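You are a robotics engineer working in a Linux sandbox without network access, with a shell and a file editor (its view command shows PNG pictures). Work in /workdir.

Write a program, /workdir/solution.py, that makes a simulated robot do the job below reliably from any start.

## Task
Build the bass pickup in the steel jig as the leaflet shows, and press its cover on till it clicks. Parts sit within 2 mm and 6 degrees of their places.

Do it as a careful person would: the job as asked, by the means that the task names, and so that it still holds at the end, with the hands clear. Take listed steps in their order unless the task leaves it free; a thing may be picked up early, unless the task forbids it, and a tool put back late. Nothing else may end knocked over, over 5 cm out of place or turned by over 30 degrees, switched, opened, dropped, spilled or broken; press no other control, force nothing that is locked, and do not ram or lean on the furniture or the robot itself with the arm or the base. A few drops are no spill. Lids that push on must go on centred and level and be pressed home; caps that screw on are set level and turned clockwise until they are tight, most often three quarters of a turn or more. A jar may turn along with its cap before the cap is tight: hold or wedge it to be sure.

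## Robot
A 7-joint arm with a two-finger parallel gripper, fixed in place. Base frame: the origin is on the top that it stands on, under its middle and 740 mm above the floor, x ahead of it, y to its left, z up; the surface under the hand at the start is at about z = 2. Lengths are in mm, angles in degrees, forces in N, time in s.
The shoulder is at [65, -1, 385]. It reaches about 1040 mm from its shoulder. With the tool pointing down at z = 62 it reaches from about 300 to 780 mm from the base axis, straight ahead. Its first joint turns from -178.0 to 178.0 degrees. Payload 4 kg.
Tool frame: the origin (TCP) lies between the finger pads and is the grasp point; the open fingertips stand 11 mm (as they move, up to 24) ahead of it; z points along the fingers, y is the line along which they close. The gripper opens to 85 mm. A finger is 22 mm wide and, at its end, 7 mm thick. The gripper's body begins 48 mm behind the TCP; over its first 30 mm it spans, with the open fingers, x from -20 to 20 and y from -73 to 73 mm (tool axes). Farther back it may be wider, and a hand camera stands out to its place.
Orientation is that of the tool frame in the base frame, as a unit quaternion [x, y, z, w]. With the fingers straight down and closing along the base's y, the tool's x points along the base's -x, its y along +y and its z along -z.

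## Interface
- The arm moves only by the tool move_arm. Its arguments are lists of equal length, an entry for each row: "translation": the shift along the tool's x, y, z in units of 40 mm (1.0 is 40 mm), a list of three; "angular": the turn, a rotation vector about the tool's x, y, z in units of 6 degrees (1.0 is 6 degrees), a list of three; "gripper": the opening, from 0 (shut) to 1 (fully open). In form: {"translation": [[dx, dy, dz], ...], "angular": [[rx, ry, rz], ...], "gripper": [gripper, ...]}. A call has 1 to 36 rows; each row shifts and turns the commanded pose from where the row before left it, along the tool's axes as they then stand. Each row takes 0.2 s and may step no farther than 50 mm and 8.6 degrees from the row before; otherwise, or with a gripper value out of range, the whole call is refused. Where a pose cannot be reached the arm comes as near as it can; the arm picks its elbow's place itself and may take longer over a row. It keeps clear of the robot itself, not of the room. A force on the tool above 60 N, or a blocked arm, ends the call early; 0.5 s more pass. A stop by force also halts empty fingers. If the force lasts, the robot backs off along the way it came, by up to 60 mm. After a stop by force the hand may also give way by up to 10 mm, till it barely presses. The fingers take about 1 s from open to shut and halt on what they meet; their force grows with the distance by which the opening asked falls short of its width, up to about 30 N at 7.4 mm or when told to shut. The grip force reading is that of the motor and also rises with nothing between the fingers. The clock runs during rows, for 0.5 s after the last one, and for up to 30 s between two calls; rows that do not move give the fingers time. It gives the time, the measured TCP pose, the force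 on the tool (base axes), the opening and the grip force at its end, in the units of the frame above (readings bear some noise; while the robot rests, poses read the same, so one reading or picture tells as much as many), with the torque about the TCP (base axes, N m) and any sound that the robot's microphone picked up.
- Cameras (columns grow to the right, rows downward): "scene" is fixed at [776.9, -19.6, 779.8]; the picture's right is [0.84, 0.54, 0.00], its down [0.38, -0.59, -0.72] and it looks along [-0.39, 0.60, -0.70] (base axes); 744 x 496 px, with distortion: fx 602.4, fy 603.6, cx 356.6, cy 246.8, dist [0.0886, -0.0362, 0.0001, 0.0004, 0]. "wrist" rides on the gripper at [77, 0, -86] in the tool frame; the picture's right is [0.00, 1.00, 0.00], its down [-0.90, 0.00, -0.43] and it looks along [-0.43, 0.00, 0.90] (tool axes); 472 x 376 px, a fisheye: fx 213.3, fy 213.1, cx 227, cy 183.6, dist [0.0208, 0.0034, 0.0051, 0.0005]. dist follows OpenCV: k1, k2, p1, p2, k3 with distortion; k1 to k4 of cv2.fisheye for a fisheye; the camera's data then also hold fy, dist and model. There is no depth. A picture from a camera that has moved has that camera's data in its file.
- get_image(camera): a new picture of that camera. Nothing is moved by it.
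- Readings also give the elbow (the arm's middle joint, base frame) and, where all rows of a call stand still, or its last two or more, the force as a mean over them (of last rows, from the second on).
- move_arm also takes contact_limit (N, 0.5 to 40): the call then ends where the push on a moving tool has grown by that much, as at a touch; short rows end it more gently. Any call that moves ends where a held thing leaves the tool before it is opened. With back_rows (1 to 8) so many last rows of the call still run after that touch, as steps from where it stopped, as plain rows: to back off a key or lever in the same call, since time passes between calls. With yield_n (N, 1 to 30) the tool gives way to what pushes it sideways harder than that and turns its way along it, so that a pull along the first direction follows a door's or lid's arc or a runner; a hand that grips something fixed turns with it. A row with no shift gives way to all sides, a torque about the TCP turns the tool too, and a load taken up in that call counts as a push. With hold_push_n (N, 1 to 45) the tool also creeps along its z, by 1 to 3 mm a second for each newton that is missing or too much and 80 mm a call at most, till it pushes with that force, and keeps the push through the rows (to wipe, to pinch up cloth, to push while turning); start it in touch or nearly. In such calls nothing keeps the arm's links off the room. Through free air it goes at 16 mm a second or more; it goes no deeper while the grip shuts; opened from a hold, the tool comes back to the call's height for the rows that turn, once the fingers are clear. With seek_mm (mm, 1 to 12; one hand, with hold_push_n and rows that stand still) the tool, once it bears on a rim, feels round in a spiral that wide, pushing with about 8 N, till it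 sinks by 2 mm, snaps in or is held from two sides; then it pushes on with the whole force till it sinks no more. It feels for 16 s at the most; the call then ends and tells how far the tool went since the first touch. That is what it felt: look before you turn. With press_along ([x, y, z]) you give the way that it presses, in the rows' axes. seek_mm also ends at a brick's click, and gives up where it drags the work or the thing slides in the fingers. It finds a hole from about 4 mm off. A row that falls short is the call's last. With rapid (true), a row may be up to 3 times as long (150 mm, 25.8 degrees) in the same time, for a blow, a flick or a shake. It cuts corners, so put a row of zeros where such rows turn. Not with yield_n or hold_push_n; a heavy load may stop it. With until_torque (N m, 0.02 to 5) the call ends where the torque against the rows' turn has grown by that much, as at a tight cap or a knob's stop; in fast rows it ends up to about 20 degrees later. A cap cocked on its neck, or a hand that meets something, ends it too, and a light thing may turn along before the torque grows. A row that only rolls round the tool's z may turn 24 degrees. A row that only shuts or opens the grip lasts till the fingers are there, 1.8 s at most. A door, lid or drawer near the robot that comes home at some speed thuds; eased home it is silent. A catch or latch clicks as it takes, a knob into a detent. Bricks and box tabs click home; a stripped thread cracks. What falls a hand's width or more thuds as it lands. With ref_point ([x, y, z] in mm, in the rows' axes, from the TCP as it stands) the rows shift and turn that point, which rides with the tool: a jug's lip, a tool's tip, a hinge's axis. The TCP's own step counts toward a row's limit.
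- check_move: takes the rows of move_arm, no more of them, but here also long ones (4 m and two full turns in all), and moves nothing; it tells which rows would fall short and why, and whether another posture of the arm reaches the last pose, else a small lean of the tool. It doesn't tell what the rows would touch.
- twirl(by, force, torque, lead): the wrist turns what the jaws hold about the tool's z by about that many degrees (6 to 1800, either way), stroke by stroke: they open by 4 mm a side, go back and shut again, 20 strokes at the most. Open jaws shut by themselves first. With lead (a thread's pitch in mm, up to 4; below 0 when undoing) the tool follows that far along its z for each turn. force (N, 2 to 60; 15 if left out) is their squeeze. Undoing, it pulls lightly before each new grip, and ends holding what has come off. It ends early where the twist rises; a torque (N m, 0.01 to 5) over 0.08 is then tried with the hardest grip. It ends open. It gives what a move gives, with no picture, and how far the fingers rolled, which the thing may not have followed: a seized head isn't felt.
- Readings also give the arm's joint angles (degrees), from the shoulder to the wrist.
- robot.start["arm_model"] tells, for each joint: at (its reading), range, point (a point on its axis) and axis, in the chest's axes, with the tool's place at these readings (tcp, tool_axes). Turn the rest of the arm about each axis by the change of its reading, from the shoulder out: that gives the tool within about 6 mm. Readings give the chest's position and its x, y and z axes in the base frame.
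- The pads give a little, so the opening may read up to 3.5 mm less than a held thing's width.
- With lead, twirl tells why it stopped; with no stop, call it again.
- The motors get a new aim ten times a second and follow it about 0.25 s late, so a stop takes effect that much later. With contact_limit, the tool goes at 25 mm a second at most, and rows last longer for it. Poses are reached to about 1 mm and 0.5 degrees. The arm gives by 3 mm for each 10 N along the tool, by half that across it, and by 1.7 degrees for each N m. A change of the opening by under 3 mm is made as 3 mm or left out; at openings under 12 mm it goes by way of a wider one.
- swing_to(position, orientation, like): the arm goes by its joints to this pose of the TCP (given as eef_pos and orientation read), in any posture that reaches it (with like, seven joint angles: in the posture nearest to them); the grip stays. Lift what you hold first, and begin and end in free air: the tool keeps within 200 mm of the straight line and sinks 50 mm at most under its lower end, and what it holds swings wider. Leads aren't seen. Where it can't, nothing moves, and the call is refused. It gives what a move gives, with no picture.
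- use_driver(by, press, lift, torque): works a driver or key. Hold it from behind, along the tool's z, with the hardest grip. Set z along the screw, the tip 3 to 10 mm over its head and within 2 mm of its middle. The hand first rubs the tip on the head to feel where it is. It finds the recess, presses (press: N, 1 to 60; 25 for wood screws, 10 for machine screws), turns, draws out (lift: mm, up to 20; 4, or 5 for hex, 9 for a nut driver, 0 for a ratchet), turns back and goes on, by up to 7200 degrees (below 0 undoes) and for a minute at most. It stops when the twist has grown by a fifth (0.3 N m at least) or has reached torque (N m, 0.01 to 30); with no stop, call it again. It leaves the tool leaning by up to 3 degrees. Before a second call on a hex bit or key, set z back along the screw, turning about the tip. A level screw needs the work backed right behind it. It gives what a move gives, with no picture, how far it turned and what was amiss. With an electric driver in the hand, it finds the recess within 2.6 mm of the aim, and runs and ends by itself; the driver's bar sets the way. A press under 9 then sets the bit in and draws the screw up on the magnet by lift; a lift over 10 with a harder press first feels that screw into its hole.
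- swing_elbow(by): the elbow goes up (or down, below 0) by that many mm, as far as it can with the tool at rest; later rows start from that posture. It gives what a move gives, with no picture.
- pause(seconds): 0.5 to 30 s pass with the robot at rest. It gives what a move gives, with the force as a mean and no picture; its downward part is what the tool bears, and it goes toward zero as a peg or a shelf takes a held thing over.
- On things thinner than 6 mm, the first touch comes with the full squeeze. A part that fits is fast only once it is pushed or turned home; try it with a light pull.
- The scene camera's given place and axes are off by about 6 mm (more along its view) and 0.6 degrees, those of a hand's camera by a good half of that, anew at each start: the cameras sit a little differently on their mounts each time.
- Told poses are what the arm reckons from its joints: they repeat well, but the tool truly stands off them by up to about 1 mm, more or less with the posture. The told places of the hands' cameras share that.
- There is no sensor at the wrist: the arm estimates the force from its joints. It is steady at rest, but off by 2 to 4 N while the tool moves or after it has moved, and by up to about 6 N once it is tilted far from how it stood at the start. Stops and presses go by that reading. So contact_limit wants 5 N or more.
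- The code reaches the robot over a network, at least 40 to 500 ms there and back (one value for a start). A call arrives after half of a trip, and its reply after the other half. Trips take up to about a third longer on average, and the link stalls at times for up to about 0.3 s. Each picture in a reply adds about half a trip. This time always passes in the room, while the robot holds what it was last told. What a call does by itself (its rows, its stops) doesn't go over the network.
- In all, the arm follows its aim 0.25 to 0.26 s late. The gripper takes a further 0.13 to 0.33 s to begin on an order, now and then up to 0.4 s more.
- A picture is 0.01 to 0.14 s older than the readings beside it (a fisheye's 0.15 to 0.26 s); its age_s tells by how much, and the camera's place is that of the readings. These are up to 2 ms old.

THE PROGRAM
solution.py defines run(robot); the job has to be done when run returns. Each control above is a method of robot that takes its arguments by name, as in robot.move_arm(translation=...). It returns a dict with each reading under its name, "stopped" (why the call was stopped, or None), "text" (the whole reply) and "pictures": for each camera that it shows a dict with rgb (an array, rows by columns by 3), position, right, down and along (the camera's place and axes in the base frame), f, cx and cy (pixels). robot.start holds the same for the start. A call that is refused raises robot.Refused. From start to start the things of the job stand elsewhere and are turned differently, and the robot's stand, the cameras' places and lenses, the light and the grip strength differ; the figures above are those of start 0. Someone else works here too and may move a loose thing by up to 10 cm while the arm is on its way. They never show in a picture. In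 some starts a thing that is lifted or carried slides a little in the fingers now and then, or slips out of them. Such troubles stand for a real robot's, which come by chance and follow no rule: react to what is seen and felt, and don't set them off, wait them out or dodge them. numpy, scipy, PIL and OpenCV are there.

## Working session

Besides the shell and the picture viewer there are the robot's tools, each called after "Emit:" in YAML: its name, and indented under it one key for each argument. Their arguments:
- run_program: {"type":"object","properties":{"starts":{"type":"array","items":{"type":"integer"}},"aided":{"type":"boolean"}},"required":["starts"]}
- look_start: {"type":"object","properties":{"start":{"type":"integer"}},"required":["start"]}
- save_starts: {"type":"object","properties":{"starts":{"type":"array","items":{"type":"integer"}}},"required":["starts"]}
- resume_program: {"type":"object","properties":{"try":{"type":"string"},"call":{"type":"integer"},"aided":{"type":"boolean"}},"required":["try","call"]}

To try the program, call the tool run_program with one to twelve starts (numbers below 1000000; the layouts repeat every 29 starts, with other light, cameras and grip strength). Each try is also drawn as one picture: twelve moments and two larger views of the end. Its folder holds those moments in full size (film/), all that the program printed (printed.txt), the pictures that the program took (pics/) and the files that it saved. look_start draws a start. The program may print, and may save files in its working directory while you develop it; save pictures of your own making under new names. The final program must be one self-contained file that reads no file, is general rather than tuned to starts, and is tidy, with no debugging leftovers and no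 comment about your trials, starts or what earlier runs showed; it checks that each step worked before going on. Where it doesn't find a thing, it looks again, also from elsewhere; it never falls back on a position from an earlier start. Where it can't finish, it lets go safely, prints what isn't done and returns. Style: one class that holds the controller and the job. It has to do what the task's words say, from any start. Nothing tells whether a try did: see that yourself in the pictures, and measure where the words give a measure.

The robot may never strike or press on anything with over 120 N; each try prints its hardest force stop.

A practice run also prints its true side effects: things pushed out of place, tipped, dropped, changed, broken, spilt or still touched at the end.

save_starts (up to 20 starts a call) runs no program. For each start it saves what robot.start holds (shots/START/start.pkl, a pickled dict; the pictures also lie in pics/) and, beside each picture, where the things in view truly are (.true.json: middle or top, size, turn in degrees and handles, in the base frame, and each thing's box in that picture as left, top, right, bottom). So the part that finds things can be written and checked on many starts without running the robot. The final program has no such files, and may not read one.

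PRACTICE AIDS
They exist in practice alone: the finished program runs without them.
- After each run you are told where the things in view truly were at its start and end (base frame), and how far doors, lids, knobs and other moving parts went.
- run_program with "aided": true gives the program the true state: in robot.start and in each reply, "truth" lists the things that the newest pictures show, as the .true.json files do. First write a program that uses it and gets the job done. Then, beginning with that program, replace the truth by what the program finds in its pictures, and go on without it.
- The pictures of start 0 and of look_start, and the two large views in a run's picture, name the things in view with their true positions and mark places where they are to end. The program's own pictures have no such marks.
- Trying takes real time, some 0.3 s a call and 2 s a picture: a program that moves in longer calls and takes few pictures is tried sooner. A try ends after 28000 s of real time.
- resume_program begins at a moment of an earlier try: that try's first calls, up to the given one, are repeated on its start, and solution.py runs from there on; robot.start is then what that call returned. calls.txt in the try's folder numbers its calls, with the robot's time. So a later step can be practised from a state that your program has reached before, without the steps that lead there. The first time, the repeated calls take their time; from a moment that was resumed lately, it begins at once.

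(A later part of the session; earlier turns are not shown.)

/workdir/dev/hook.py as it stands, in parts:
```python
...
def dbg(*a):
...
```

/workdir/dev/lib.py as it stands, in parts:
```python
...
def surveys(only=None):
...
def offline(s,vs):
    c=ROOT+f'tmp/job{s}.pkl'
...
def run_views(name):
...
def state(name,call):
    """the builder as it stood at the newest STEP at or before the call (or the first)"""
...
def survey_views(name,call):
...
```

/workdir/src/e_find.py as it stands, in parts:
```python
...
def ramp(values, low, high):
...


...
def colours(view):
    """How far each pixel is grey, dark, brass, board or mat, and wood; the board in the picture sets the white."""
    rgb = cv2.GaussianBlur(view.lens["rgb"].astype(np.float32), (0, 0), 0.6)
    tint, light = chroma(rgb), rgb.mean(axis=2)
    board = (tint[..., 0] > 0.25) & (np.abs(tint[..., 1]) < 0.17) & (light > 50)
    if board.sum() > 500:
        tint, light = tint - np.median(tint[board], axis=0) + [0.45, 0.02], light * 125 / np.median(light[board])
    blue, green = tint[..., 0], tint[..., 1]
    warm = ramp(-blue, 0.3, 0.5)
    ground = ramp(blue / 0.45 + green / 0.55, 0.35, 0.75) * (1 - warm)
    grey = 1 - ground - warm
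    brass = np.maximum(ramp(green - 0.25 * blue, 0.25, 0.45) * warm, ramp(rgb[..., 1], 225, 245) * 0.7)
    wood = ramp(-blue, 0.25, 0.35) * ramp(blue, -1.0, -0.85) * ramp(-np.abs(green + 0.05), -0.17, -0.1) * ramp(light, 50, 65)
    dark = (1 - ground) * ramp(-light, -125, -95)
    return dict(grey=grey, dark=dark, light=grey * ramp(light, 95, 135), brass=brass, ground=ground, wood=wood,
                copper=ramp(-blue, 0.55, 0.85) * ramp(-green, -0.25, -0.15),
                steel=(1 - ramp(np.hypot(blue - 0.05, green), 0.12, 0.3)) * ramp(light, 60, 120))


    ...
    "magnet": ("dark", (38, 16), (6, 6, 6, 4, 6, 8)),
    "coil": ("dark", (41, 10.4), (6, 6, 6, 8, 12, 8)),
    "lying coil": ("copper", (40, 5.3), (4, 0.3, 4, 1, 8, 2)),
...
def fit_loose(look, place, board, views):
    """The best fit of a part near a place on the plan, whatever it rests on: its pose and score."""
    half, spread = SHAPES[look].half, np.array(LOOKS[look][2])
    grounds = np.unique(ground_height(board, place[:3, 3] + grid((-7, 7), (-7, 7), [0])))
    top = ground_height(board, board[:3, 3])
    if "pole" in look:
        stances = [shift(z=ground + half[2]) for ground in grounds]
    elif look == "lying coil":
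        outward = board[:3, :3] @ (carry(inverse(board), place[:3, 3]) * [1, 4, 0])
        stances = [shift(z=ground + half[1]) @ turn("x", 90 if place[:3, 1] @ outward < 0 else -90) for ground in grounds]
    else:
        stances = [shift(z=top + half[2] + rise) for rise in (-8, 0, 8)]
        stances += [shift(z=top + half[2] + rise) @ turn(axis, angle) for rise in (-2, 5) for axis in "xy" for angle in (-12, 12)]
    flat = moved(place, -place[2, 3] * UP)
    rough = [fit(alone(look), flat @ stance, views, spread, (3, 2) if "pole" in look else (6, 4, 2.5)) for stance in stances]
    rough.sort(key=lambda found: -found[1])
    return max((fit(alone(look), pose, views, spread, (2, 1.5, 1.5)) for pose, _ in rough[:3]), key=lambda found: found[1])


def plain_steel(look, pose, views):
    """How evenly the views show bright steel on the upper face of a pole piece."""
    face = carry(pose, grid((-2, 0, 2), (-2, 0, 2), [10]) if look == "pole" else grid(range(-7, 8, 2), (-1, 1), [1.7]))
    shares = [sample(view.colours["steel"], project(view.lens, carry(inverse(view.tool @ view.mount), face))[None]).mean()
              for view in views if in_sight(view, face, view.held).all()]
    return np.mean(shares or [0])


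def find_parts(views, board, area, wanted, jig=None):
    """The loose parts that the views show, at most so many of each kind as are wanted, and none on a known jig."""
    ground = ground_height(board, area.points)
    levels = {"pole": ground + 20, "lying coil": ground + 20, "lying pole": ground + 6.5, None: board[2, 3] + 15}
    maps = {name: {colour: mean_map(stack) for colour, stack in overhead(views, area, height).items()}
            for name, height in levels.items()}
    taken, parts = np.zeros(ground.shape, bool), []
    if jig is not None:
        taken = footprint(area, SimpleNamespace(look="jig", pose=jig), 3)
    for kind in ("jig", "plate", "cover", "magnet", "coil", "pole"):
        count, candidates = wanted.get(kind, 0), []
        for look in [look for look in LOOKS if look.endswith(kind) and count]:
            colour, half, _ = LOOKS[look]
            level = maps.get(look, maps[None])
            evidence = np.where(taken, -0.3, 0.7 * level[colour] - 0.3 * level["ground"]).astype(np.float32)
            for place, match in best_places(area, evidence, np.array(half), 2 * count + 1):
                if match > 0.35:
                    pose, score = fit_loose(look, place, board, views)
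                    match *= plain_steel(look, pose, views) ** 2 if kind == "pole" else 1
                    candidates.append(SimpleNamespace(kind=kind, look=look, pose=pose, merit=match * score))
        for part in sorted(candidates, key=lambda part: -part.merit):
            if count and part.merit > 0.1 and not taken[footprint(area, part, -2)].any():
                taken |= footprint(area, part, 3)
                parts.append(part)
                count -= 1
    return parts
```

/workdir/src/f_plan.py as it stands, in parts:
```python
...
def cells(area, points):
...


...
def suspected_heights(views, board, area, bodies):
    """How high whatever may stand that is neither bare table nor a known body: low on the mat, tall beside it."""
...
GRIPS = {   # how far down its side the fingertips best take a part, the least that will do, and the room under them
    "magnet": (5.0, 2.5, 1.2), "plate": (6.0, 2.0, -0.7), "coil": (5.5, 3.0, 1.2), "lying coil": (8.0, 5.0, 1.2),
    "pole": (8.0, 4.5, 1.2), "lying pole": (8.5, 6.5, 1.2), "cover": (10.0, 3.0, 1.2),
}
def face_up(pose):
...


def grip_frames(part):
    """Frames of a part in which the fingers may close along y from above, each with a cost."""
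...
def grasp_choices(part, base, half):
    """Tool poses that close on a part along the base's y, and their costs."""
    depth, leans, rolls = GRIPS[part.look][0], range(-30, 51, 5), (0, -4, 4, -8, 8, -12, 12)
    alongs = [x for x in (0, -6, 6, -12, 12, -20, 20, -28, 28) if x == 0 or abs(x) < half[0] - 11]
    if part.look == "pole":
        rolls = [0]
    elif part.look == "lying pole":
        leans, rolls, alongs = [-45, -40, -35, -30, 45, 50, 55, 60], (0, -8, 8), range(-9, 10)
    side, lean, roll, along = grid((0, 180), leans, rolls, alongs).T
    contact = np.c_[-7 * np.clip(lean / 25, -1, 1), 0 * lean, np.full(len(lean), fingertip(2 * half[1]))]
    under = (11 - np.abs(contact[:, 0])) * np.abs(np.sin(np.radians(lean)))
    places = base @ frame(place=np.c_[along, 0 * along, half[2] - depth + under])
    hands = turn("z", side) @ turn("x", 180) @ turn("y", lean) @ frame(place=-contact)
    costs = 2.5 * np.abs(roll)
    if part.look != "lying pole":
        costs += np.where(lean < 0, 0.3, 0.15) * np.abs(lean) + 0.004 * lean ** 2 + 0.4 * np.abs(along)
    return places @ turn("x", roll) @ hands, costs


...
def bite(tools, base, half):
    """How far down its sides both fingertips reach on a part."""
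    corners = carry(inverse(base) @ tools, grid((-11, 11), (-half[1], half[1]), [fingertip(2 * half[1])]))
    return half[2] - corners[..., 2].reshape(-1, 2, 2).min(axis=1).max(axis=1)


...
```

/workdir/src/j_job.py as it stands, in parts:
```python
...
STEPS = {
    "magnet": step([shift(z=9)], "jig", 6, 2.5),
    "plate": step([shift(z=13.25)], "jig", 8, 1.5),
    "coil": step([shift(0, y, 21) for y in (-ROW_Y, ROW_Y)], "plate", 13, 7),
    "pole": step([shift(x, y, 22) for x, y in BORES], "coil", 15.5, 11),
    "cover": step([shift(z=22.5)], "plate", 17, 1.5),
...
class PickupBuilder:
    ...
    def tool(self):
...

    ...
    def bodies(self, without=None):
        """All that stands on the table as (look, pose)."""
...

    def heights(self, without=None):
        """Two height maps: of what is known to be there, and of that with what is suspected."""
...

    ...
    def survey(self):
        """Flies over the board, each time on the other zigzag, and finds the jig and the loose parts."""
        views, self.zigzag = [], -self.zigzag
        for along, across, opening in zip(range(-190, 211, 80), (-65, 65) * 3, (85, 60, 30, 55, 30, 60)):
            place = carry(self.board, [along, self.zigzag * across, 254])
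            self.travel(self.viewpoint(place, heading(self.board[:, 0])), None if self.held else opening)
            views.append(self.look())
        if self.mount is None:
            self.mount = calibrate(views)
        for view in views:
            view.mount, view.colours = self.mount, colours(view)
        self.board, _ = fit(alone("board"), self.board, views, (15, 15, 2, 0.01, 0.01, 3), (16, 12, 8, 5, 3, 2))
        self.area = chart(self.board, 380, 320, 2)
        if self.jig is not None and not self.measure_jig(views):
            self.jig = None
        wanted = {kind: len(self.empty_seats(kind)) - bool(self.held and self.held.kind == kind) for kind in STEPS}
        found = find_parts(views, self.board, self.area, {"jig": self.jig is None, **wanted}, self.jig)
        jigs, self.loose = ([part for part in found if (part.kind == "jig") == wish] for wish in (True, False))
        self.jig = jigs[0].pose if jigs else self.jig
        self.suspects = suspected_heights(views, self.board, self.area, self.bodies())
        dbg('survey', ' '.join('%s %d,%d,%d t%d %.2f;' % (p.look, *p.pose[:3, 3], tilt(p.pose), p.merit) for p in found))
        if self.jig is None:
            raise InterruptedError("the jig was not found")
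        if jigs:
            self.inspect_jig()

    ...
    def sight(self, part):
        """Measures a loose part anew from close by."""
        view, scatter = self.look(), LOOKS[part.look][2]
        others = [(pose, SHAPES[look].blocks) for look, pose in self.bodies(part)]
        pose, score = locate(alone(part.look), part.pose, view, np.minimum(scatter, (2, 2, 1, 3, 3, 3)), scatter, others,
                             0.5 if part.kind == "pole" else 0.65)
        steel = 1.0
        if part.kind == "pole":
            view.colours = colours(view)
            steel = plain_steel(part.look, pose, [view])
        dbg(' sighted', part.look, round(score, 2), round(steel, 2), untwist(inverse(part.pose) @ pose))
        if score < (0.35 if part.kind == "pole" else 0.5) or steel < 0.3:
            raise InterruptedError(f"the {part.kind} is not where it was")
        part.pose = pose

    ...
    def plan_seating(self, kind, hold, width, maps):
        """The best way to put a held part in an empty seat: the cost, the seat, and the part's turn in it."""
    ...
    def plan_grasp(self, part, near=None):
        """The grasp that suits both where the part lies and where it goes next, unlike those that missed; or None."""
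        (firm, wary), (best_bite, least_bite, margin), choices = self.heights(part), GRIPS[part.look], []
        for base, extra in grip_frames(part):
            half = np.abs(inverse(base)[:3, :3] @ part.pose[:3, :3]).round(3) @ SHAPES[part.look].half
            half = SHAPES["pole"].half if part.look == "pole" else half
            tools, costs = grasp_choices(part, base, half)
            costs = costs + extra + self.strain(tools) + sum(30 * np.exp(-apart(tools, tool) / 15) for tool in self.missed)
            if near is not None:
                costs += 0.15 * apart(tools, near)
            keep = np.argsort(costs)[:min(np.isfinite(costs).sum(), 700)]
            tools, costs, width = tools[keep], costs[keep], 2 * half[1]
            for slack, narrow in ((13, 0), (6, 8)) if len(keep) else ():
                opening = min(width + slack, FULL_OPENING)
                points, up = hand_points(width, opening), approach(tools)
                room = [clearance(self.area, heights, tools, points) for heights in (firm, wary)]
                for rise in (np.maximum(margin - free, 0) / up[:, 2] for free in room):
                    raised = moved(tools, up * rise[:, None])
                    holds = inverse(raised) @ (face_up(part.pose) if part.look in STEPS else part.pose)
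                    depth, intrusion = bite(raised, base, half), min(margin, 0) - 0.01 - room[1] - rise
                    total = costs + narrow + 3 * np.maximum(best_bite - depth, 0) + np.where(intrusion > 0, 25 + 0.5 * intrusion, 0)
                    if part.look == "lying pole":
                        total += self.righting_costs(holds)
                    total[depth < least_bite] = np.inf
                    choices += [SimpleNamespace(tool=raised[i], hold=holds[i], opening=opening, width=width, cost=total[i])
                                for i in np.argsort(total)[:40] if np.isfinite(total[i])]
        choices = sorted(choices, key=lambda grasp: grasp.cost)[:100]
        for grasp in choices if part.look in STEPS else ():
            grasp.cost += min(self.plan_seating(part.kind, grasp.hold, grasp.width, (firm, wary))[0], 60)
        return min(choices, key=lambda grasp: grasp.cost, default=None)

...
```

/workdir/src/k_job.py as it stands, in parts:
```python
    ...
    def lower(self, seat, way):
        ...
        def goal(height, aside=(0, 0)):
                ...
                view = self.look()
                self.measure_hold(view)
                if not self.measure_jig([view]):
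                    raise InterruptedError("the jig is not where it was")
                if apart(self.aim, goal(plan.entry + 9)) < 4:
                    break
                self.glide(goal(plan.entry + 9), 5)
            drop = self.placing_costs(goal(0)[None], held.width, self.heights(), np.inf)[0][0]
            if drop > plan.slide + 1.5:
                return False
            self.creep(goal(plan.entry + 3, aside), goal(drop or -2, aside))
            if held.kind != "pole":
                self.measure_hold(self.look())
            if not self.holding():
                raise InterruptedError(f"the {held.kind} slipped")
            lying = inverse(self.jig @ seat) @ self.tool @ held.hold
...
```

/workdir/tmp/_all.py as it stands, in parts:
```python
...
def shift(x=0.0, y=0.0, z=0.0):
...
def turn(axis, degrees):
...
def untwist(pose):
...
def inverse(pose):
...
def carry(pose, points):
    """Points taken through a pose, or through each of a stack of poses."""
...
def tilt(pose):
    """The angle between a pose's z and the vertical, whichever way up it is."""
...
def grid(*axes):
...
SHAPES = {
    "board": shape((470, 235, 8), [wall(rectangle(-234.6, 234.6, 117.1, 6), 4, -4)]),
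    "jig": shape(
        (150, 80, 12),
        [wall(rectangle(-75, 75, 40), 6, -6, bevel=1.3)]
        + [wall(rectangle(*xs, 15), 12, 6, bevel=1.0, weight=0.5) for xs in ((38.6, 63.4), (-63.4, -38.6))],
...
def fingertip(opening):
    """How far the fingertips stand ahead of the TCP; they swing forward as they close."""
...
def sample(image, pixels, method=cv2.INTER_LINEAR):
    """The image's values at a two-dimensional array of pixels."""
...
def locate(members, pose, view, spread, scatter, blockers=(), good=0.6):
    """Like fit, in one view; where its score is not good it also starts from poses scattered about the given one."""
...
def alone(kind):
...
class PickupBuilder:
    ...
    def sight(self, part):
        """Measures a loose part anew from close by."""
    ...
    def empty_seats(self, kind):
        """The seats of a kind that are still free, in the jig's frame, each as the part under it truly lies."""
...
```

View /workdir/tmp/b.png

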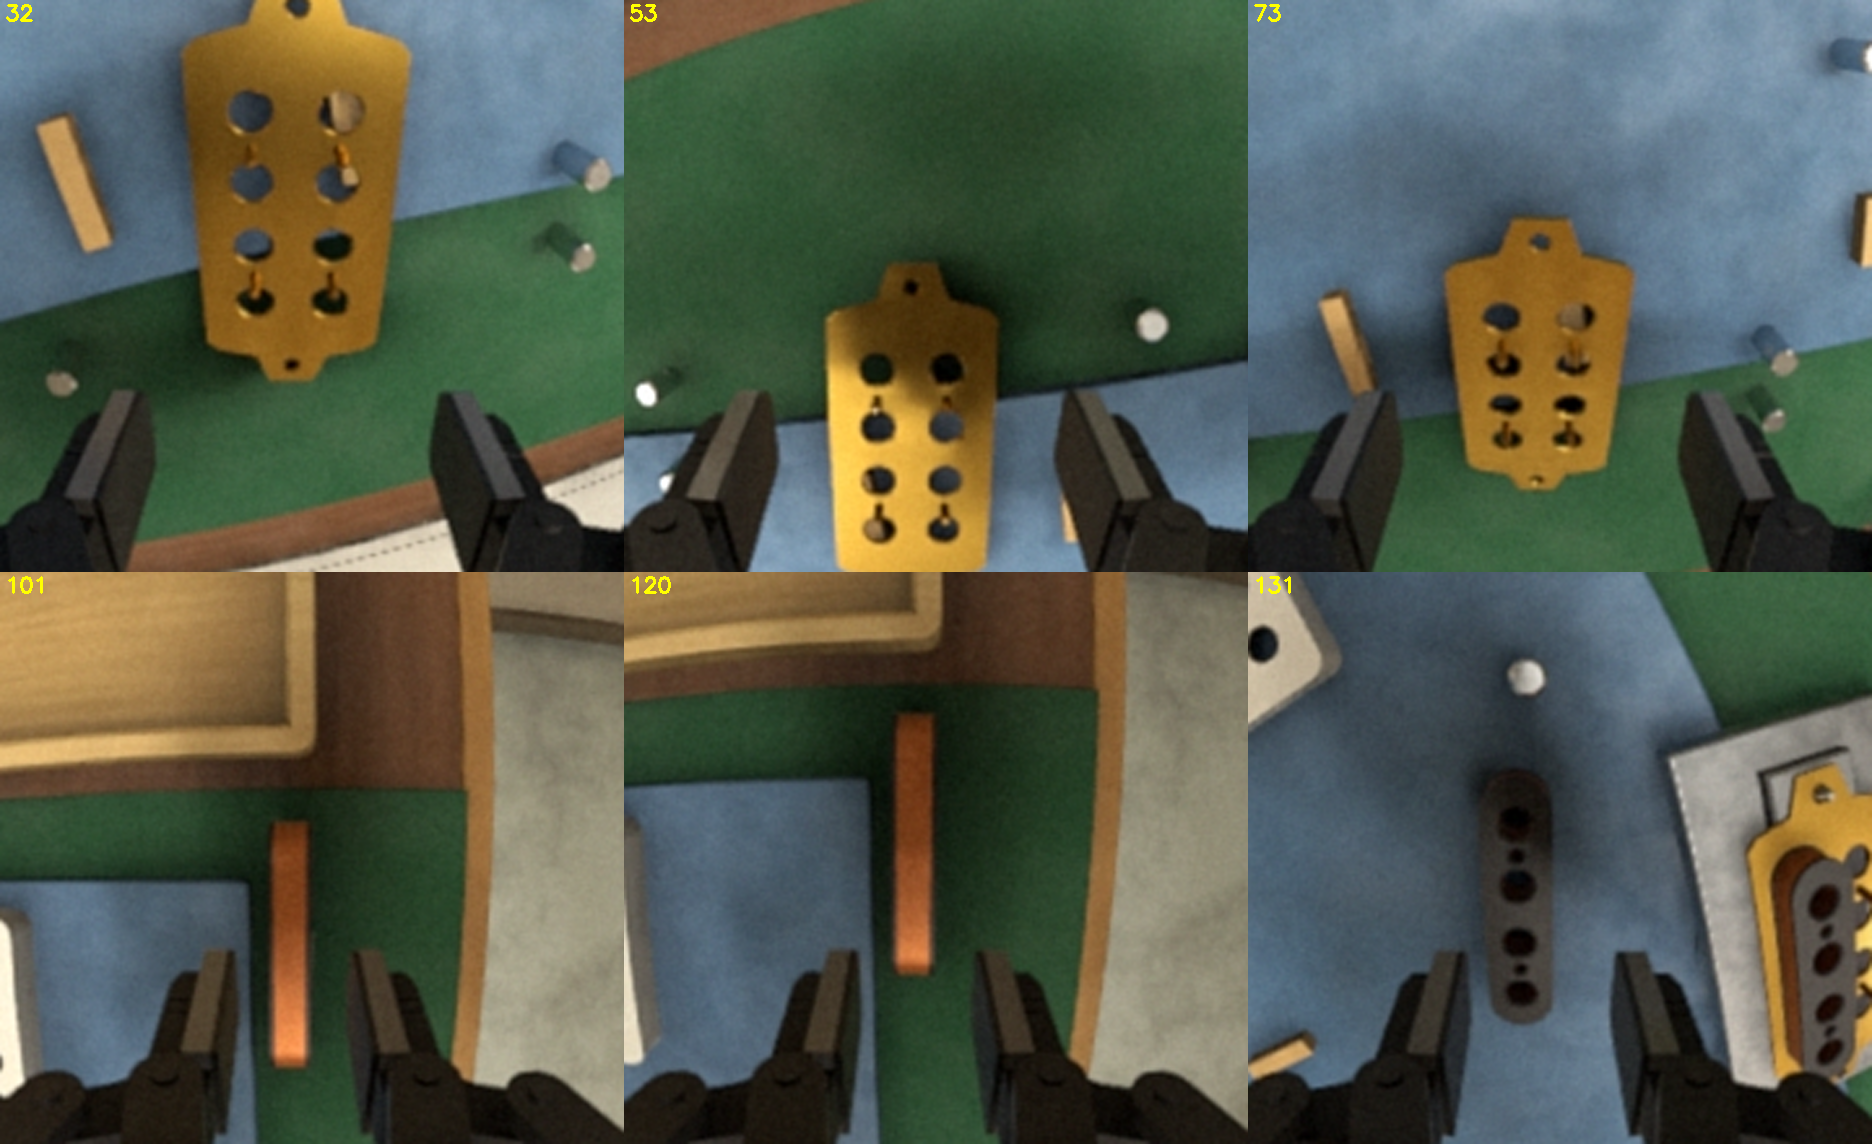

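View /workdir/tmp/a.png

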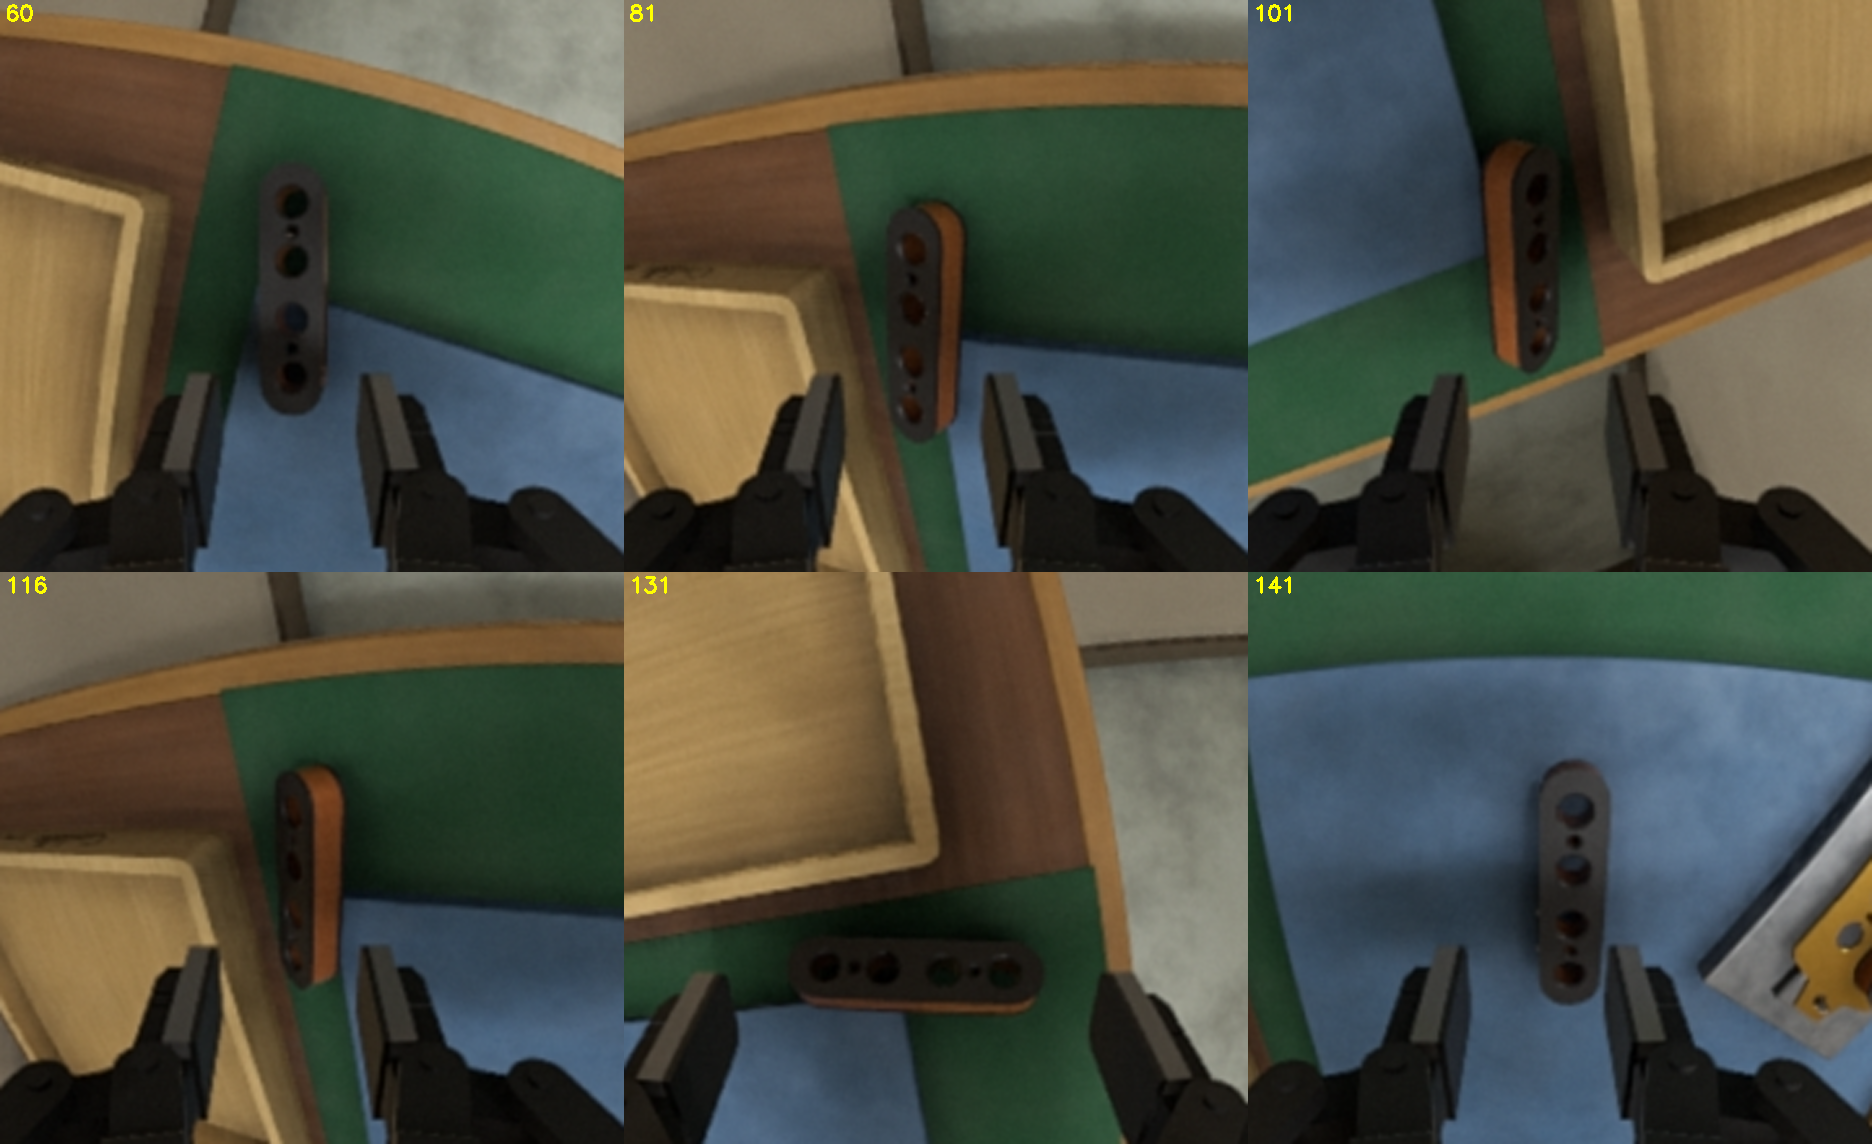

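```bash
cd /workdir && cat > dev/ed.py <<'EOF'
def sub(f,a,b):
    f='/workdir/src/'+f; s=open(f).read(); assert s.count(a)==1,(f,s.count(a),a); open(f,'w').write(s.replace(a,b))
EOF
cd dev && python - <<'EOF'
from ed import sub
sub('e_find.py','''steel=(1 - ramp(np.hypot(blue - 0.05, green), 0.12, 0.3)) * ramp(light, 60, 120))''','''steel=(1 - ramp(np.hypot(blue, green), 0.18, 0.34)) * ramp(light, 55, 105))''')
sub('e_find.py','''def plain_steel(look, pose, views):
    """How evenly the views show bright steel on the upper face of a pole piece."""''','''def pole_colour(look, pose, views, colour):
    """How evenly the views show a colour on the upper face of a pole piece."""''')
sub('e_find.py','sample(view.colours["steel"], project','sample(view.colours[colour], project')
sub('e_find.py','''                    match *= plain_steel(look, pose, views) ** 2 if kind == "pole" else 1
''','''                    if kind == "pole":
                        off_board = np.max(np.abs(carry(inverse(board), pose[:3, 3])) - SHAPES["board"].half)
                        match *= pole_colour(look, pose, views, "steel") ** 2 * (1 - 0.65 * ramp(off_board, 35, 90))
''')
sub('e_find.py','''        stances += [shift(z=top + half[2] + rise) @ turn(axis, angle) for rise in (-2, 5) for axis in "xy" for angle in (-12, 12)]
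''','''        stances += [shift(z=top + half[2] + rise) @ turn(axis, angle) for rise in (-2, 5) for axis in "xy" for angle in (-12, 12)]
        if look == "coil":
            stances += [shift(0, aside, top + 3) @ turn("x", angle) for aside in (-4, 4) for angle in (-40, -25, 25, 40)]
''')
sub('e_find.py','"coil": ("dark", (41, 10.4), (6, 6, 6, 8, 12, 8)),','"coil": ("dark", (41, 10.4), (6, 6, 6, 12, 12, 8)),')
sub('j_job.py','''        pose, score = locate(alone(part.look), part.pose, view, np.minimum(scatter, (2, 2, 1, 3, 3, 3)), scatter, others,
                             0.5 if part.kind == "pole" else 0.65)
        steel = 1.0
        if part.kind == "pole":
            view.colours = colours(view)
            steel = plain_steel(part.look, pose, [view])
        dbg(' sighted', part.look, round(score, 2), round(steel, 2), untwist(inverse(part.pose) @ pose))
        if score < (0.35 if part.kind == "pole" else 0.5) or steel < 0.3:
''','''        least = 0.35 if part.kind == "pole" else 0.5
        pose, score = locate(alone(part.look), part.pose, view, np.minimum(scatter, (2, 2, 1, 3, 3, 3)), scatter, others,
                             least + (0.2 if part.look in STEPS and part.kind != "pole" else 0.07))
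        dbg(' sighted', part.look, round(score, 2), untwist(inverse(part.pose) @ pose))
        if part.kind == "pole":
            view.colours = colours(view)
            score *= pole_colour(part.look, pose, [view], "ground") < 0.6
        if score < least:
''')
sub('j_job.py','''        self.suspects = suspected_heights(views, self.board, self.area, self.bodies())
''','''        self.suspects = suspected_heights(views, self.board, self.area, self.bodies())
        self.loose = [part for part in self.loose if part.kind != "pole" or self.suspects[cells(self.area, part.pose[:3, 3])] < 60]
''')
# grasps
sub('f_plan.py','"plate": (6.0, 2.0, -0.7)','"plate": (6.0, 2.0, -1.5)')
sub('f_plan.py','''    depth, leans, rolls = GRIPS[part.look][0], range(-30, 51, 5), (0, -4, 4, -8, 8, -12, 12)
''','''    deeper, leans, rolls = (0, 5) if part.look == "coil" else [0], range(-30, 51, 5), (0, -4, 4, -8, 8, -12, 12)
''')
sub('f_plan.py','''    side, lean, roll, along = grid((0, 180), leans, rolls, alongs).T
''','''    side, lean, roll, along, depth = grid((0, 180), leans, rolls, alongs, np.add(deeper, GRIPS[part.look][0])).T
''')
sub('f_plan.py','''    """How far down its sides both fingertips reach on a part."""
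    corners = carry(inverse(base) @ tools, grid((-11, 11), (-half[1], half[1]), [fingertip(2 * half[1])]))
    return half[2] - corners[..., 2].reshape(-1, 2, 2).min(axis=1).max(axis=1)
''','''    """How far down its sides both fingertips reach on a part: at their deepest, and with regard to their width."""
    edges = carry(inverse(base) @ tools, grid((-half[1], half[1]), range(-11, 12, 2), [fingertip(2 * half[1])]))
    edges = edges.reshape(len(tools), 2, -1, 3)
    depths, beside = np.maximum(half[2] - edges[..., 2], 0), np.abs(edges[..., 0]) < half[0]
    deepest, mean = depths.max(axis=2), np.sum(depths * beside, axis=2) / np.maximum(beside.sum(axis=2), 1)
    return deepest.min(axis=1), np.sqrt(deepest * mean).min(axis=1)
''')
sub('j_job.py','''                    depth, intrusion = bite(raised, base, half), min(margin, 0) - 0.01 - room[1] - rise
                    total = costs + narrow + 3 * np.maximum(best_bite - depth, 0) + np.where(intrusion > 0, 25 + 0.5 * intrusion, 0)
''','''                    (depth, grip), intrusion = bite(raised, base, half), min(margin, 0) - 0.01 - room[1] - rise
                    total = costs + narrow + 2 * np.maximum(best_bite - depth, 0) + 4 * np.maximum(5 - grip, 0) ** 2
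                    total += np.where(intrusion > 0, 25 + 0.5 * intrusion, 0)
''')
sub('j_job.py','keep = np.argsort(costs)[:min(np.isfinite(costs).sum(), 700)]','keep = np.argsort(costs)[:min(np.isfinite(costs).sum(), 1500)]')
sub('j_job.py','(firm, wary))[0], 60)','(firm, wary))[0], 45)')
sub('k_job.py','goal(drop or -2, aside)','goal(drop - 1.6, aside)')
sub('k_job.py','if drop > plan.slide + 1.5:','if drop > plan.slide + 2:')
EOF
cat > tg.py <<'EOF'
from lib import *
np.set_printoptions(precision=0,suppress=True,linewidth=200)
def show(j,p,g):
    if g is None: return 'NONE'
    base=face_up(p.pose) if p.look!='lying coil' else grip_frames(p)[0][0]
    t=inverse(base)@g.tool
    if g.width>80: base=base@turn('z',90); t=inverse(base)@g.tool
    half=np.abs(inverse(base)[:3,:3]@p.pose[:3,:3]).round(3)@SHAPES[p.look].half
    b=bite(g.tool[None],base,half)
    seat=j.plan_seating(p.kind,g.hold,g.width,j.heights(p))[0] if p.look in STEPS else -1
    return '%s c%.0f seat%.0f lean%.0f/%.0f roll%.0f along%.0f bite%.1f/%.1f w%.0f/%.0f'%(p.look,g.cost,seat,np.degrees(np.arccos(-g.tool[2,2])),np.degrees(np.arcsin(t[2,0])),np.degrees(np.arcsin(t[2,1])),t[0,3]+20*t[0,2],b[0][0],b[1][0],g.width,g.opening)
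if __name__=='__main__':
    j=state(sys.argv[1],int(sys.argv[2]))
    for p in j.loose:
        if p.kind==sys.argv[3]: print(p.pose[:3,3],round(tilt(p.pose)),show(j,p,j.plan_grasp(p)))
EOF
python tg.py 015_start58 58 coil; python tg.py 015_start65 30 plate; python tg.py 015_start65 99 coil
python - <<'EOF'
from lib import *
for c in (79,99,114,129,269):
    j=state('015_start58',c); vs=survey_views('015_start58',c)
    f=find_parts(vs,j.board,j.area,dict(coil=c<200,cover=1,pole=8 if c<200 else 2),j.jig)
    print(c,' '.join('%s %d,%d,%d t%d %.2f;' % (p.look, *p.pose[:3, 3], tilt(p.pose), p.merit) for p in f if p.kind!='cover'),[(t['centre'],t['tilt']) for t in vs[-1].truth if t['name']=='wound coil'])
EOF
```

```text
[435. 702.  20.] 11 coil c63 seat21 lean17/15 roll-12 along9 bite6.1/4.8 w21/34
[210. 413.  16.] 10 plate c43 seat3 lean10/0 roll0 along-12 bite4.5/4.5 w52/65
[446. 646.  12.] 86 lying coil c19 seat-1 lean10/10 roll4 along2 bite5.7/5.3 w13/26
79 coil 425,717,22 t84 0.54; pole 454,252,11 t1 0.65; pole 455,325,11 t3 0.59; pole 305,341,19 t0 0.56; pole 181,337,10 t2 0.54; pole 231,390,18 t3 0.53; pole 334,383,18 t2 0.52; pole 174,524,10 t2 0.48; lying pole 208,226,6 t0 0.42; [([439.0, 714.0, 15.0], 17), ([360.0, 478.0, 37.0], 0)]
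99 coil 422,712,25 t76 0.54; pole 175,524,11 t4 0.69; pole 455,325,10 t1 0.62; pole 232,391,19 t2 0.61; pole 454,252,11 t1 0.55; pole 334,383,18 t0 0.54; pole 305,342,18 t0 0.53; pole 180,338,10 t1 0.49; lying pole 208,227,6 t0 0.40; [([439.0, 719.0, 13.0], 34), ([360.0, 478.0, 37.0], 0)]
114 coil 439,723,12 t28 0.44; pole 456,324,11 t1 0.58; pole 232,391,19 t1 0.54; pole 334,382,18 t1 0.54; pole 455,251,11 t2 0.53; pole 305,341,18 t1 0.52; pole 181,338,10 t3 0.52; pole 175,524,11 t4 0.47; lying pole 208,227,6 t0 0.33; [([439.0, 719.0, 13.0], 34), ([360.0, 478.0, 37.0], 0)]
129 coil 429,711,25 t76 0.56; pole 455,325,11 t1 0.59; pole 454,252,11 t3 0.53; pole 333,382,20 t1 0.52; pole 175,524,9 t2 0.50; pole 231,390,18 t2 0.50; pole 305,341,18 t1 0.50; lying pole 205,226,6 t0 0.43; pole 181,337,10 t2 0.41; [([439.0, 719.0, 13.0], 34), ([360.0, 478.0, 37.0], 0)]
269 pole 176,524,12 t3 0.63; pole 181,337,11 t2 0.47; [([372.0, 495.0, 37.0], 0), ([360.0, 478.0, 37.0], 0)]
```

```bash
cd /workdir/dev && python - <<'EOF'
from ed import sub
sub('f_plan.py','costs = 2.5 * np.abs(roll)','costs = 2 * np.abs(roll) + 0.2 * roll ** 2')
sub('e_find.py','''    rough.sort(key=lambda found: -found[1])
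''','''    rough.sort(key=lambda found: -found[1] * ("lying" in look or tilt(found[0]) < 50))
''')
EOF
python tg.py 015_start58 58 coil; python tg.py 015_start58 79 coil
python - <<'EOF'
from lib import *
for c in (79,99,114,129):
    j=state('015_start58',c); vs=survey_views('015_start58',c)
    f=find_parts(vs,j.board,j.area,dict(coil=c<200,cover=1),j.jig)
    print(c,' '.join('%s %d,%d,%d t%d %.2f;' % (p.look, *p.pose[:3, 3], tilt(p.pose), p.merit) for p in f if p.kind!='cover'),[(t['centre'],t['tilt']) for t in vs[-1].truth if t['name']=='wound coil'])
    j.loose=f; p=f[-1]; V=run_views('015_start58'); j.look=lambda: V[c+2]
    try: j.sight(p)
    except InterruptedError as e: print(e)
    print('   ',DBG[-1][2],p.pose[:3,3].round(1),tilt(p.pose).round())
EOF
cat > tplan.py <<'EOF'
from tg import *
SEQ=['magnet','plate','coil','pole','cover']; done=set()
for s,vs in surveys(list(map(int,sys.argv[1:]))):
    if s%29 in done: continue
    done.add(s%29)
    j=offline(s,vs); print(s)
    for kind in SEQ:
        for p in [p for p in j.loose if p.kind==kind]:
            g=j.plan_grasp(p)
            if g is None or g.cost>30: print('    ',p.pose[:3,3],round(tilt(p.pose)),show(j,p,g))
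            j.built.append((kind,j.empty_seats(kind)[0])); j.loose=[q for q in j.loose if q is not p]
EOF
time python tplan.py
```

```text
[435. 702.  20.] 11 coil c86 seat21 lean17/15 roll-12 along9 bite6.1/4.8 w21/34
[440. 717.  17.] 21 coil c50 seat12 lean26/5 roll-8 along-7 bite5.2/4.3 w21/34
79 coil 434,717,20 t34 0.42; [([439.0, 714.0, 15.0], 17), ([360.0, 478.0, 37.0], 0)]
the coil is not where it was
    0.47 [434.8 717.7  20.4] 34.0
99 coil 436,722,15 t30 0.44; [([439.0, 719.0, 13.0], 34), ([360.0, 478.0, 37.0], 0)]
    0.61 [442.1 721.    6.6] 31.0
114 coil 439,723,12 t28 0.44; [([439.0, 719.0, 13.0], 34), ([360.0, 478.0, 37.0], 0)]
    0.7 [444.7 719.2  22.4] 63.0
129 coil 439,722,17 t7 0.43; [([439.0, 719.0, 13.0], 34), ([360.0, 478.0, 37.0], 0)]
    0.69 [439.7 724.9  14.5] 7.0
29
     [245. 316.  20.] 2 magnet c35 seat5 lean2/0 roll-4 along6 bite5.8/5.4 w32/45
     [437. 701.  15.] 10 coil c132 seatinf lean14/20 roll-8 along24 bite4.8/3.9 w21/34
     [207. 225.   6.] 0 NONE
     [181. 336.  10.] 4 pole c121 seat10 lean12/-10 roll0 along-0 bite5.3/5.3 w10/22
30
     [244. 315.  20.] 1 magnet c35 seat4 lean3/0 roll-4 along6 bite5.8/5.4 w32/45
     [446. 316.   6.] 0 NONE
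     [354. 224.  11.] 1 pole c123 seat9 lean10/-10 roll0 along-2 bite5.3/5.3 w10/22
44
     [496. 631.  11.] 86 lying coil c32 seat-1 lean10/10 roll4 along-10 bite5.7/5.3 w13/26
50
     [375. 805.  17.] 2 NONE
     [443. 667.  15.] 9 coil c75 seat14 lean9/-10 roll8 along26 bite5.3/4.5 w21/34
     [255. 785.  18.] 0 NONE
52
     [358. 199.  19.] 1 pole c120 seat9 lean10/-10 roll0 along-1 bite5.3/5.3 w10/22
55
     [367. 719.  16.] 2 NONE
     [490. 693.  16.] 12 coil c87 seatinf lean15/20 roll0 along24 bite3.2/3.2 w21/34
     [260. 723.  18.] 0 cover c37 seat3 lean10/10 roll4 along3 bite4.6/4.2 w49/62
10
     [289. 527.  13.] 11 plate c32 seat2 lean11/0 roll0 along-0 bite6.0/6.0 w52/65
     [522. 650.  18.] 1 coil c88 seat22 lean18/15 roll12 along3 bite6.9/5.7 w21/34
     [301. 690.  15.] 5 coil c47 seat5 lean1/0 roll4 along28 bite3.6/3.2 w21/34
     [548. 500.   7.] 0 NONE
     [438. 663.  18.] 0 cover c33 seat3 lean5/5 roll0 along19 bite4.4/4.4 w49/62
11
     [249. 525.  12.] 20 plate c45 seat2 lean16/0 roll-4 along0 bite5.1/4.7 w52/65
     [480. 734.  17.] 2 coil c85 seatinf lean21/20 roll0 along24 bite3.2/3.2 w21/34
     [235. 430.   7.] 0 NONE
     [235. 371.   7.] 0 NONE
13
     [257. 589.  17.] 13 plate c42 seat1 lean9/0 roll4 along0 bite6.5/6.1 w52/65
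     [330. 725.  19.] 1 pole c124 seat9 lean11/10 roll0 along1 bite5.3/5.3 w10/22
     [358. 331.   6.] 0 NONE
     [323. 781.  18.] 0 NONE
14
     [295. 265.  21.] 2 magnet c49 seat4 lean5/-5 roll-4 along-1 bite3.4/3.0 w32/45
     [287. 647.  17.] 3 coil c49 seat10 lean7/-0 roll-4 along28 bite3.7/3.3 w21/34
     [501. 646.  12.] 1 NONE
     [321. 174.  12.] 1 pole c129 seat10 lean10/-10 roll0 along1 bite5.3/5.3 w10/22
     [280. 180.   7.] 0 NONE
16
     [288. 545.  11.] 1 plate c45 seat2 lean1/-0 roll0 along-0 bite3.5/3.5 w52/65
     [227. 330.  11.] 2 pole c118 seat8 lean10/-10 roll0 along-1 bite5.3/5.3 w10/22
     [388. 322.  11.] 0 pole c58 seat13 lean0/0 roll0 along-0 bite8.0/8.0 w10/22
     [430. 749.  20.] 3 NONE
     [289. 761.  19.] 1 cover c88 seat5 lean13/10 roll-8 along9 bite5.4/4.6 w49/62
17
     [640. 222.  13.] 10 plate c34 seat2 lean10/-0 roll0 along-0 bite5.3/5.3 w52/65
     [883. 166.  18.] 2 NONE
     [833.  63.  15.] 15 coil c84 seatinf lean21/20 roll0 along24 bite3.2/3.2 w21/34
     [794.  10.  12.] 3 pole c111 seat7 lean8/5 roll0 along0 bite6.6/6.6 w10/22
     [694. -78.   8.] 0 NONE
     [ 561. -137.   20.] 4 pole c51 seat8 lean4/0 roll0 along0 bite8.0/8.0 w10/22
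     [489. -91.   7.] 0 NONE
     [794. 230.  18.] 0 cover c65 seat4 lean11/10 roll-4 along-3 bite4.6/4.2 w49/62
18
     [262. 487.  17.] 24 plate c33 seat1 lean24/-0 roll0 along-0 bite5.0/5.0 w52/65
     [503. 729.  14.] 9 coil c135 seatinf lean23/25 roll-8 along15 bite3.1/2.2 w21/34
     [327. 273.  12.] 2 pole c63 seat8 lean2/0 roll0 along0 bite8.0/8.0 w10/22
     [496. 320.   6.] 0 NONE
2
     [361.  85.  21.] 1 magnet c57 seat4 lean6/-5 roll-4 along11 bite3.4/3.0 w32/45
     [780. 214.  15.] 7 coil c44 seat10 lean9/-0 roll8 along-0 bite7.0/6.2 w21/34
     [310.  46.  19.] 1 NONE
     [368.  31.  20.] 3 pole c124 seat10 lean13/-10 roll0 along-1 bite5.3/5.3 w10/22
     [462. -16.  20.] 4 pole c121 seat10 lean6/-10 roll0 along-1 bite5.3/5.3 w10/22
     [578.  10.  12.] 4 pole c111 seat8 lean4/0 roll0 along0 bite8.0/8.0 w10/22
     [324. 108.  19.] 2 pole c129 seat10 lean12/-10 roll0 along-1 bite5.3/5.3 w10/22
     [378. 159.  19.] 2 pole c120 seat10 lean10/-10 roll0 along0 bite5.3/5.3 w10/22
     [678. 313.  19.] 1 cover c62 seat1 lean1/0 roll0 along6 bite10.0/10.0 w49/62
20
     [245. 415.  20.] 1 magnet c33 seat3 lean3/0 roll-4 along-12 bite5.8/5.4 w32/38
     [399. 745.  17.] 1 coil c40 seat7 lean15/15 roll4 along-25 bite5.7/5.3 w21/34
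     [308. 728.  16.] 1 coil c58 seatinf lean15/15 roll0 along-3 bite5.0/5.0 w21/34
     [210. 419.  19.] 3 pole c50 seatinf lean3/0 roll0 along0 bite8.0/8.0 w10/22
     [453. 429.  11.] 2 pole c46 seatinf lean2/-0 roll0 along-0 bite8.0/8.0 w10/22
     [404. 331.   6.] 0 NONE
     [221. 323.  11.] 1 pole c125 seat8 lean5/-5 roll0 along-1 bite6.6/6.6 w10/22
     [ -6. 899.   6.] 0 NONE
7
     [245. 266.  21.] 1 magnet c55 seat6 lean5/-5 roll-4 along-1 bite3.4/3.0 w32/45
     [210. 414.  16.] 10 plate c41 seat3 lean10/0 roll0 along-12 bite4.9/4.9 w52/65
     [231. 197.  19.] 2 pole c134 seat11 lean12/-10 roll0 along-0 bite5.3/5.3 w10/22
     [208. 330.  20.] 3 pole c120 seat11 lean11/-10 roll0 along0 bite5.3/5.3 w10/22
     [176. 327.  11.] 4 pole c126 seat16 lean13/-10 roll0 along-1 bite5.3/5.3 w10/22
     [369. 172.  11.] 1 pole c134 seat14 lean11/-10 roll0 along-2 bite5.3/5.3 w10/22
8
     [529. 704.  17.] 1 coil c80 seat8 lean21/20 roll-4 along24 bite4.0/3.6 w21/34
     [548. 561.  15.] 8 coil c58 seatinf lean7/15 roll0 along-3 bite5.0/5.0 w21/34
     [546. 421.   7.] 0 NONE
     [461. 233.   7.] 0 NONE
real	0m44.117s
user	0m44.082s
sys	0m1.367s
```

```bash
cd /workdir/dev && sed -n '/^def grasp_choices/,/^def approach/p' ../src/f_plan.py; python - <<'EOF'
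from tg import *
j=state('015_start58',16)
for p in j.loose: print(p.pose[:3,3],show(j,p,j.plan_grasp(p)))
EOF
```

```text
def grasp_choices(part, base, half):
    """Tool poses that close on a part along the base's y, and their costs."""
    deeper, leans, rolls = (0, 5) if part.look == "coil" else [0], range(-30, 51, 5), (0, -4, 4, -8, 8, -12, 12)
    alongs = [x for x in (0, -6, 6, -12, 12, -20, 20, -28, 28) if x == 0 or abs(x) < half[0] - 11]
    if part.look == "pole":
        rolls = [0]
    elif part.look == "lying pole":
        leans, rolls, alongs = [-45, -40, -35, -30, 45, 50, 55, 60], (0, -8, 8), range(-9, 10)
    side, lean, roll, along, depth = grid((0, 180), leans, rolls, alongs, np.add(deeper, GRIPS[part.look][0])).T
    contact = np.c_[-7 * np.clip(lean / 25, -1, 1), 0 * lean, np.full(len(lean), fingertip(2 * half[1]))]
    under = (11 - np.abs(contact[:, 0])) * np.abs(np.sin(np.radians(lean)))
    places = base @ frame(place=np.c_[along, 0 * along, half[2] - depth + under])
    hands = turn("z", side) @ turn("x", 180) @ turn("y", lean) @ frame(place=-contact)
    costs = 2 * np.abs(roll) + 0.2 * roll ** 2
    if part.look != "lying pole":
        costs += np.where(lean < 0, 0.3, 0.15) * np.abs(lean) + 0.004 * lean ** 2 + 0.4 * np.abs(along)
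    return places @ turn("x", roll) @ hands, costs


def approach(tools):
[234. 482.  19.] plate c16 seat3 lean2/-0 roll-4 along0 bite5.8/5.4 w52/65
[177. 646.  18.] cover c4 seat3 lean8/-0 roll0 along0 bite10.0/10.0 w49/62
[245. 317.  20.] magnet c33 seat5 lean3/-0 roll-4 along-0 bite5.8/5.4 w32/45
[323. 627.  20.] coil c3 seat3 lean2/-0 roll0 along0 bite5.5/5.5 w21/34
[435. 702.  20.] coil c66 seat14 lean16/20 roll-8 along24 bite4.8/3.9 w21/34
[232. 391.  19.] pole c9 seat0 lean1/0 roll0 along0 bite8.0/8.0 w10/22
[456. 326.  11.] pole c0 seat0 lean1/-0 roll0 along-0 bite8.0/8.0 w10/22
[305. 342.  19.] pole c10 seat0 lean1/0 roll0 along-0 bite8.0/8.0 w10/22
[334. 383.  19.] pole c8 seat0 lean2/0 roll0 along0 bite8.0/8.0 w10/22
[455. 253.  11.] pole c10 seat0 lean3/-0 roll0 along0 bite8.0/8.0 w10/22
[208. 228.   6.] NONE
[176. 524.  11.] pole c1 seat0 lean5/-0 roll0 along0 bite8.0/8.0 w10/22
[181. 338.  10.] pole c112 seat2 lean11/-10 roll0 along-1 bite5.3/5.3 w10/22
```

```bash
cd /workdir/dev && python - <<'EOF'
from ed import sub
sub('f_plan.py','''grid((-half[1], half[1]), range(-11, 12, 2), [fingertip(2 * half[1])]))
    edges = edges.reshape(len(tools), 2, -1, 3)
''','''grid(range(-11, 12, 2), (-half[1], half[1]), [fingertip(2 * half[1])]))
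    edges = edges.reshape(len(tools), -1, 2, 3)
''')
sub('f_plan.py','deepest, mean = depths.max(axis=2), np.sum(depths * beside, axis=2) / np.maximum(beside.sum(axis=2), 1)','deepest, mean = depths.max(axis=1), np.sum(depths * beside, axis=1) / np.maximum(beside.sum(axis=1), 1)')
EOF
time python tplan.py
```

```text
29
     [437. 701.  15.] 10 coil c106 seatinf lean25/35 roll0 along2 bite10.5/6.8 w21/34
30
44
50
     [375. 805.  17.] 2 coil c96 seat21 lean38/40 roll0 along-11 bite10.5/7.5 w83/85
     [443. 667.  15.] 9 coil c68 seatinf lean31/40 roll0 along-3 bite10.5/6.5 w21/34
52
55
     [367. 719.  16.] 2 coil c73 seat8 lean18/20 roll0 along-8 bite10.5/9.0 w83/85
     [490. 693.  16.] 12 coil c53 seatinf lean24/30 roll0 along-4 bite10.5/7.3 w21/34
10
     [522. 650.  18.] 1 coil c76 seat6 lean19/20 roll0 along-8 bite10.5/9.0 w83/85
     [301. 690.  15.] 5 coil c40 seat12 lean7/5 roll0 along-1 bite5.5/5.0 w21/34
11
     [249. 525.  12.] 20 plate c60 seat2 lean20/-5 roll0 along27 bite3.8/3.3 w52/65
     [480. 734.  17.] 2 coil c54 seatinf lean31/30 roll0 along-4 bite10.5/7.3 w21/34
13
     [257. 589.  17.] 13 plate c46 seat1 lean13/0 roll0 along0 bite3.4/3.4 w52/65
     [323. 781.  18.] 0 cover c72 seat24 lean35/35 roll-4 along23 bite8.3/4.9 w49/62
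14
     [287. 647.  17.] 3 coil c41 seat23 lean16/15 roll0 along17 bite5.5/3.8 w21/34
16
     [288. 545.  11.] 1 plate c45 seat2 lean1/-0 roll0 along-0 bite3.5/3.5 w52/65
     [289. 761.  19.] 1 cover c34 seat15 lean30/30 roll0 along-6 bite8.2/5.1 w49/62
17
     [640. 222.  13.] 10 plate c34 seat2 lean10/-0 roll0 along-0 bite5.3/5.3 w52/65
     [883. 166.  18.] 2 coil c91 seat20 lean33/35 roll0 along-10 bite10.5/7.9 w83/85
     [833.  63.  15.] 15 coil c54 seatinf lean29/30 roll0 along-4 bite10.5/7.3 w21/34
18
     [262. 487.  17.] 24 plate c33 seat1 lean24/-0 roll0 along-0 bite5.0/5.0 w52/65
     [503. 729.  14.] 9 coil c59 seatinf lean34/40 roll0 along-3 bite10.5/6.5 w21/34
2
     [780. 214.  15.] 7 coil c55 seat19 lean12/5 roll4 along-19 bite4.8/4.3 w21/34
     [678. 313.  19.] 1 cover c62 seat1 lean1/0 roll0 along6 bite10.0/10.0 w49/62
20
     [245. 415.  20.] 1 magnet c34 seat1 lean1/0 roll0 along-12 bite3.6/3.6 w32/38
     [308. 728.  16.] 1 coil c30 seat13 lean15/15 roll0 along-3 bite5.5/3.8 w21/34
7
     [210. 414.  16.] 10 plate c37 seat3 lean8/-5 roll0 along1 bite5.4/4.9 w52/65
8
     [529. 704.  17.] 1 coil c39 seat19 lean25/25 roll0 along23 bite10.5/7.8 w21/34
     [548. 561.  15.] 8 coil c31 seat14 lean7/15 roll0 along10 bite5.7/4.0 w21/34
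     [461. 233.   7.] 0 lying pole c32 seat-1 lean30/-30 roll0 along1 bite8.5/5.6 w10/22
real	0m46.989s
user	0m47.029s
sys	0m1.336s
```

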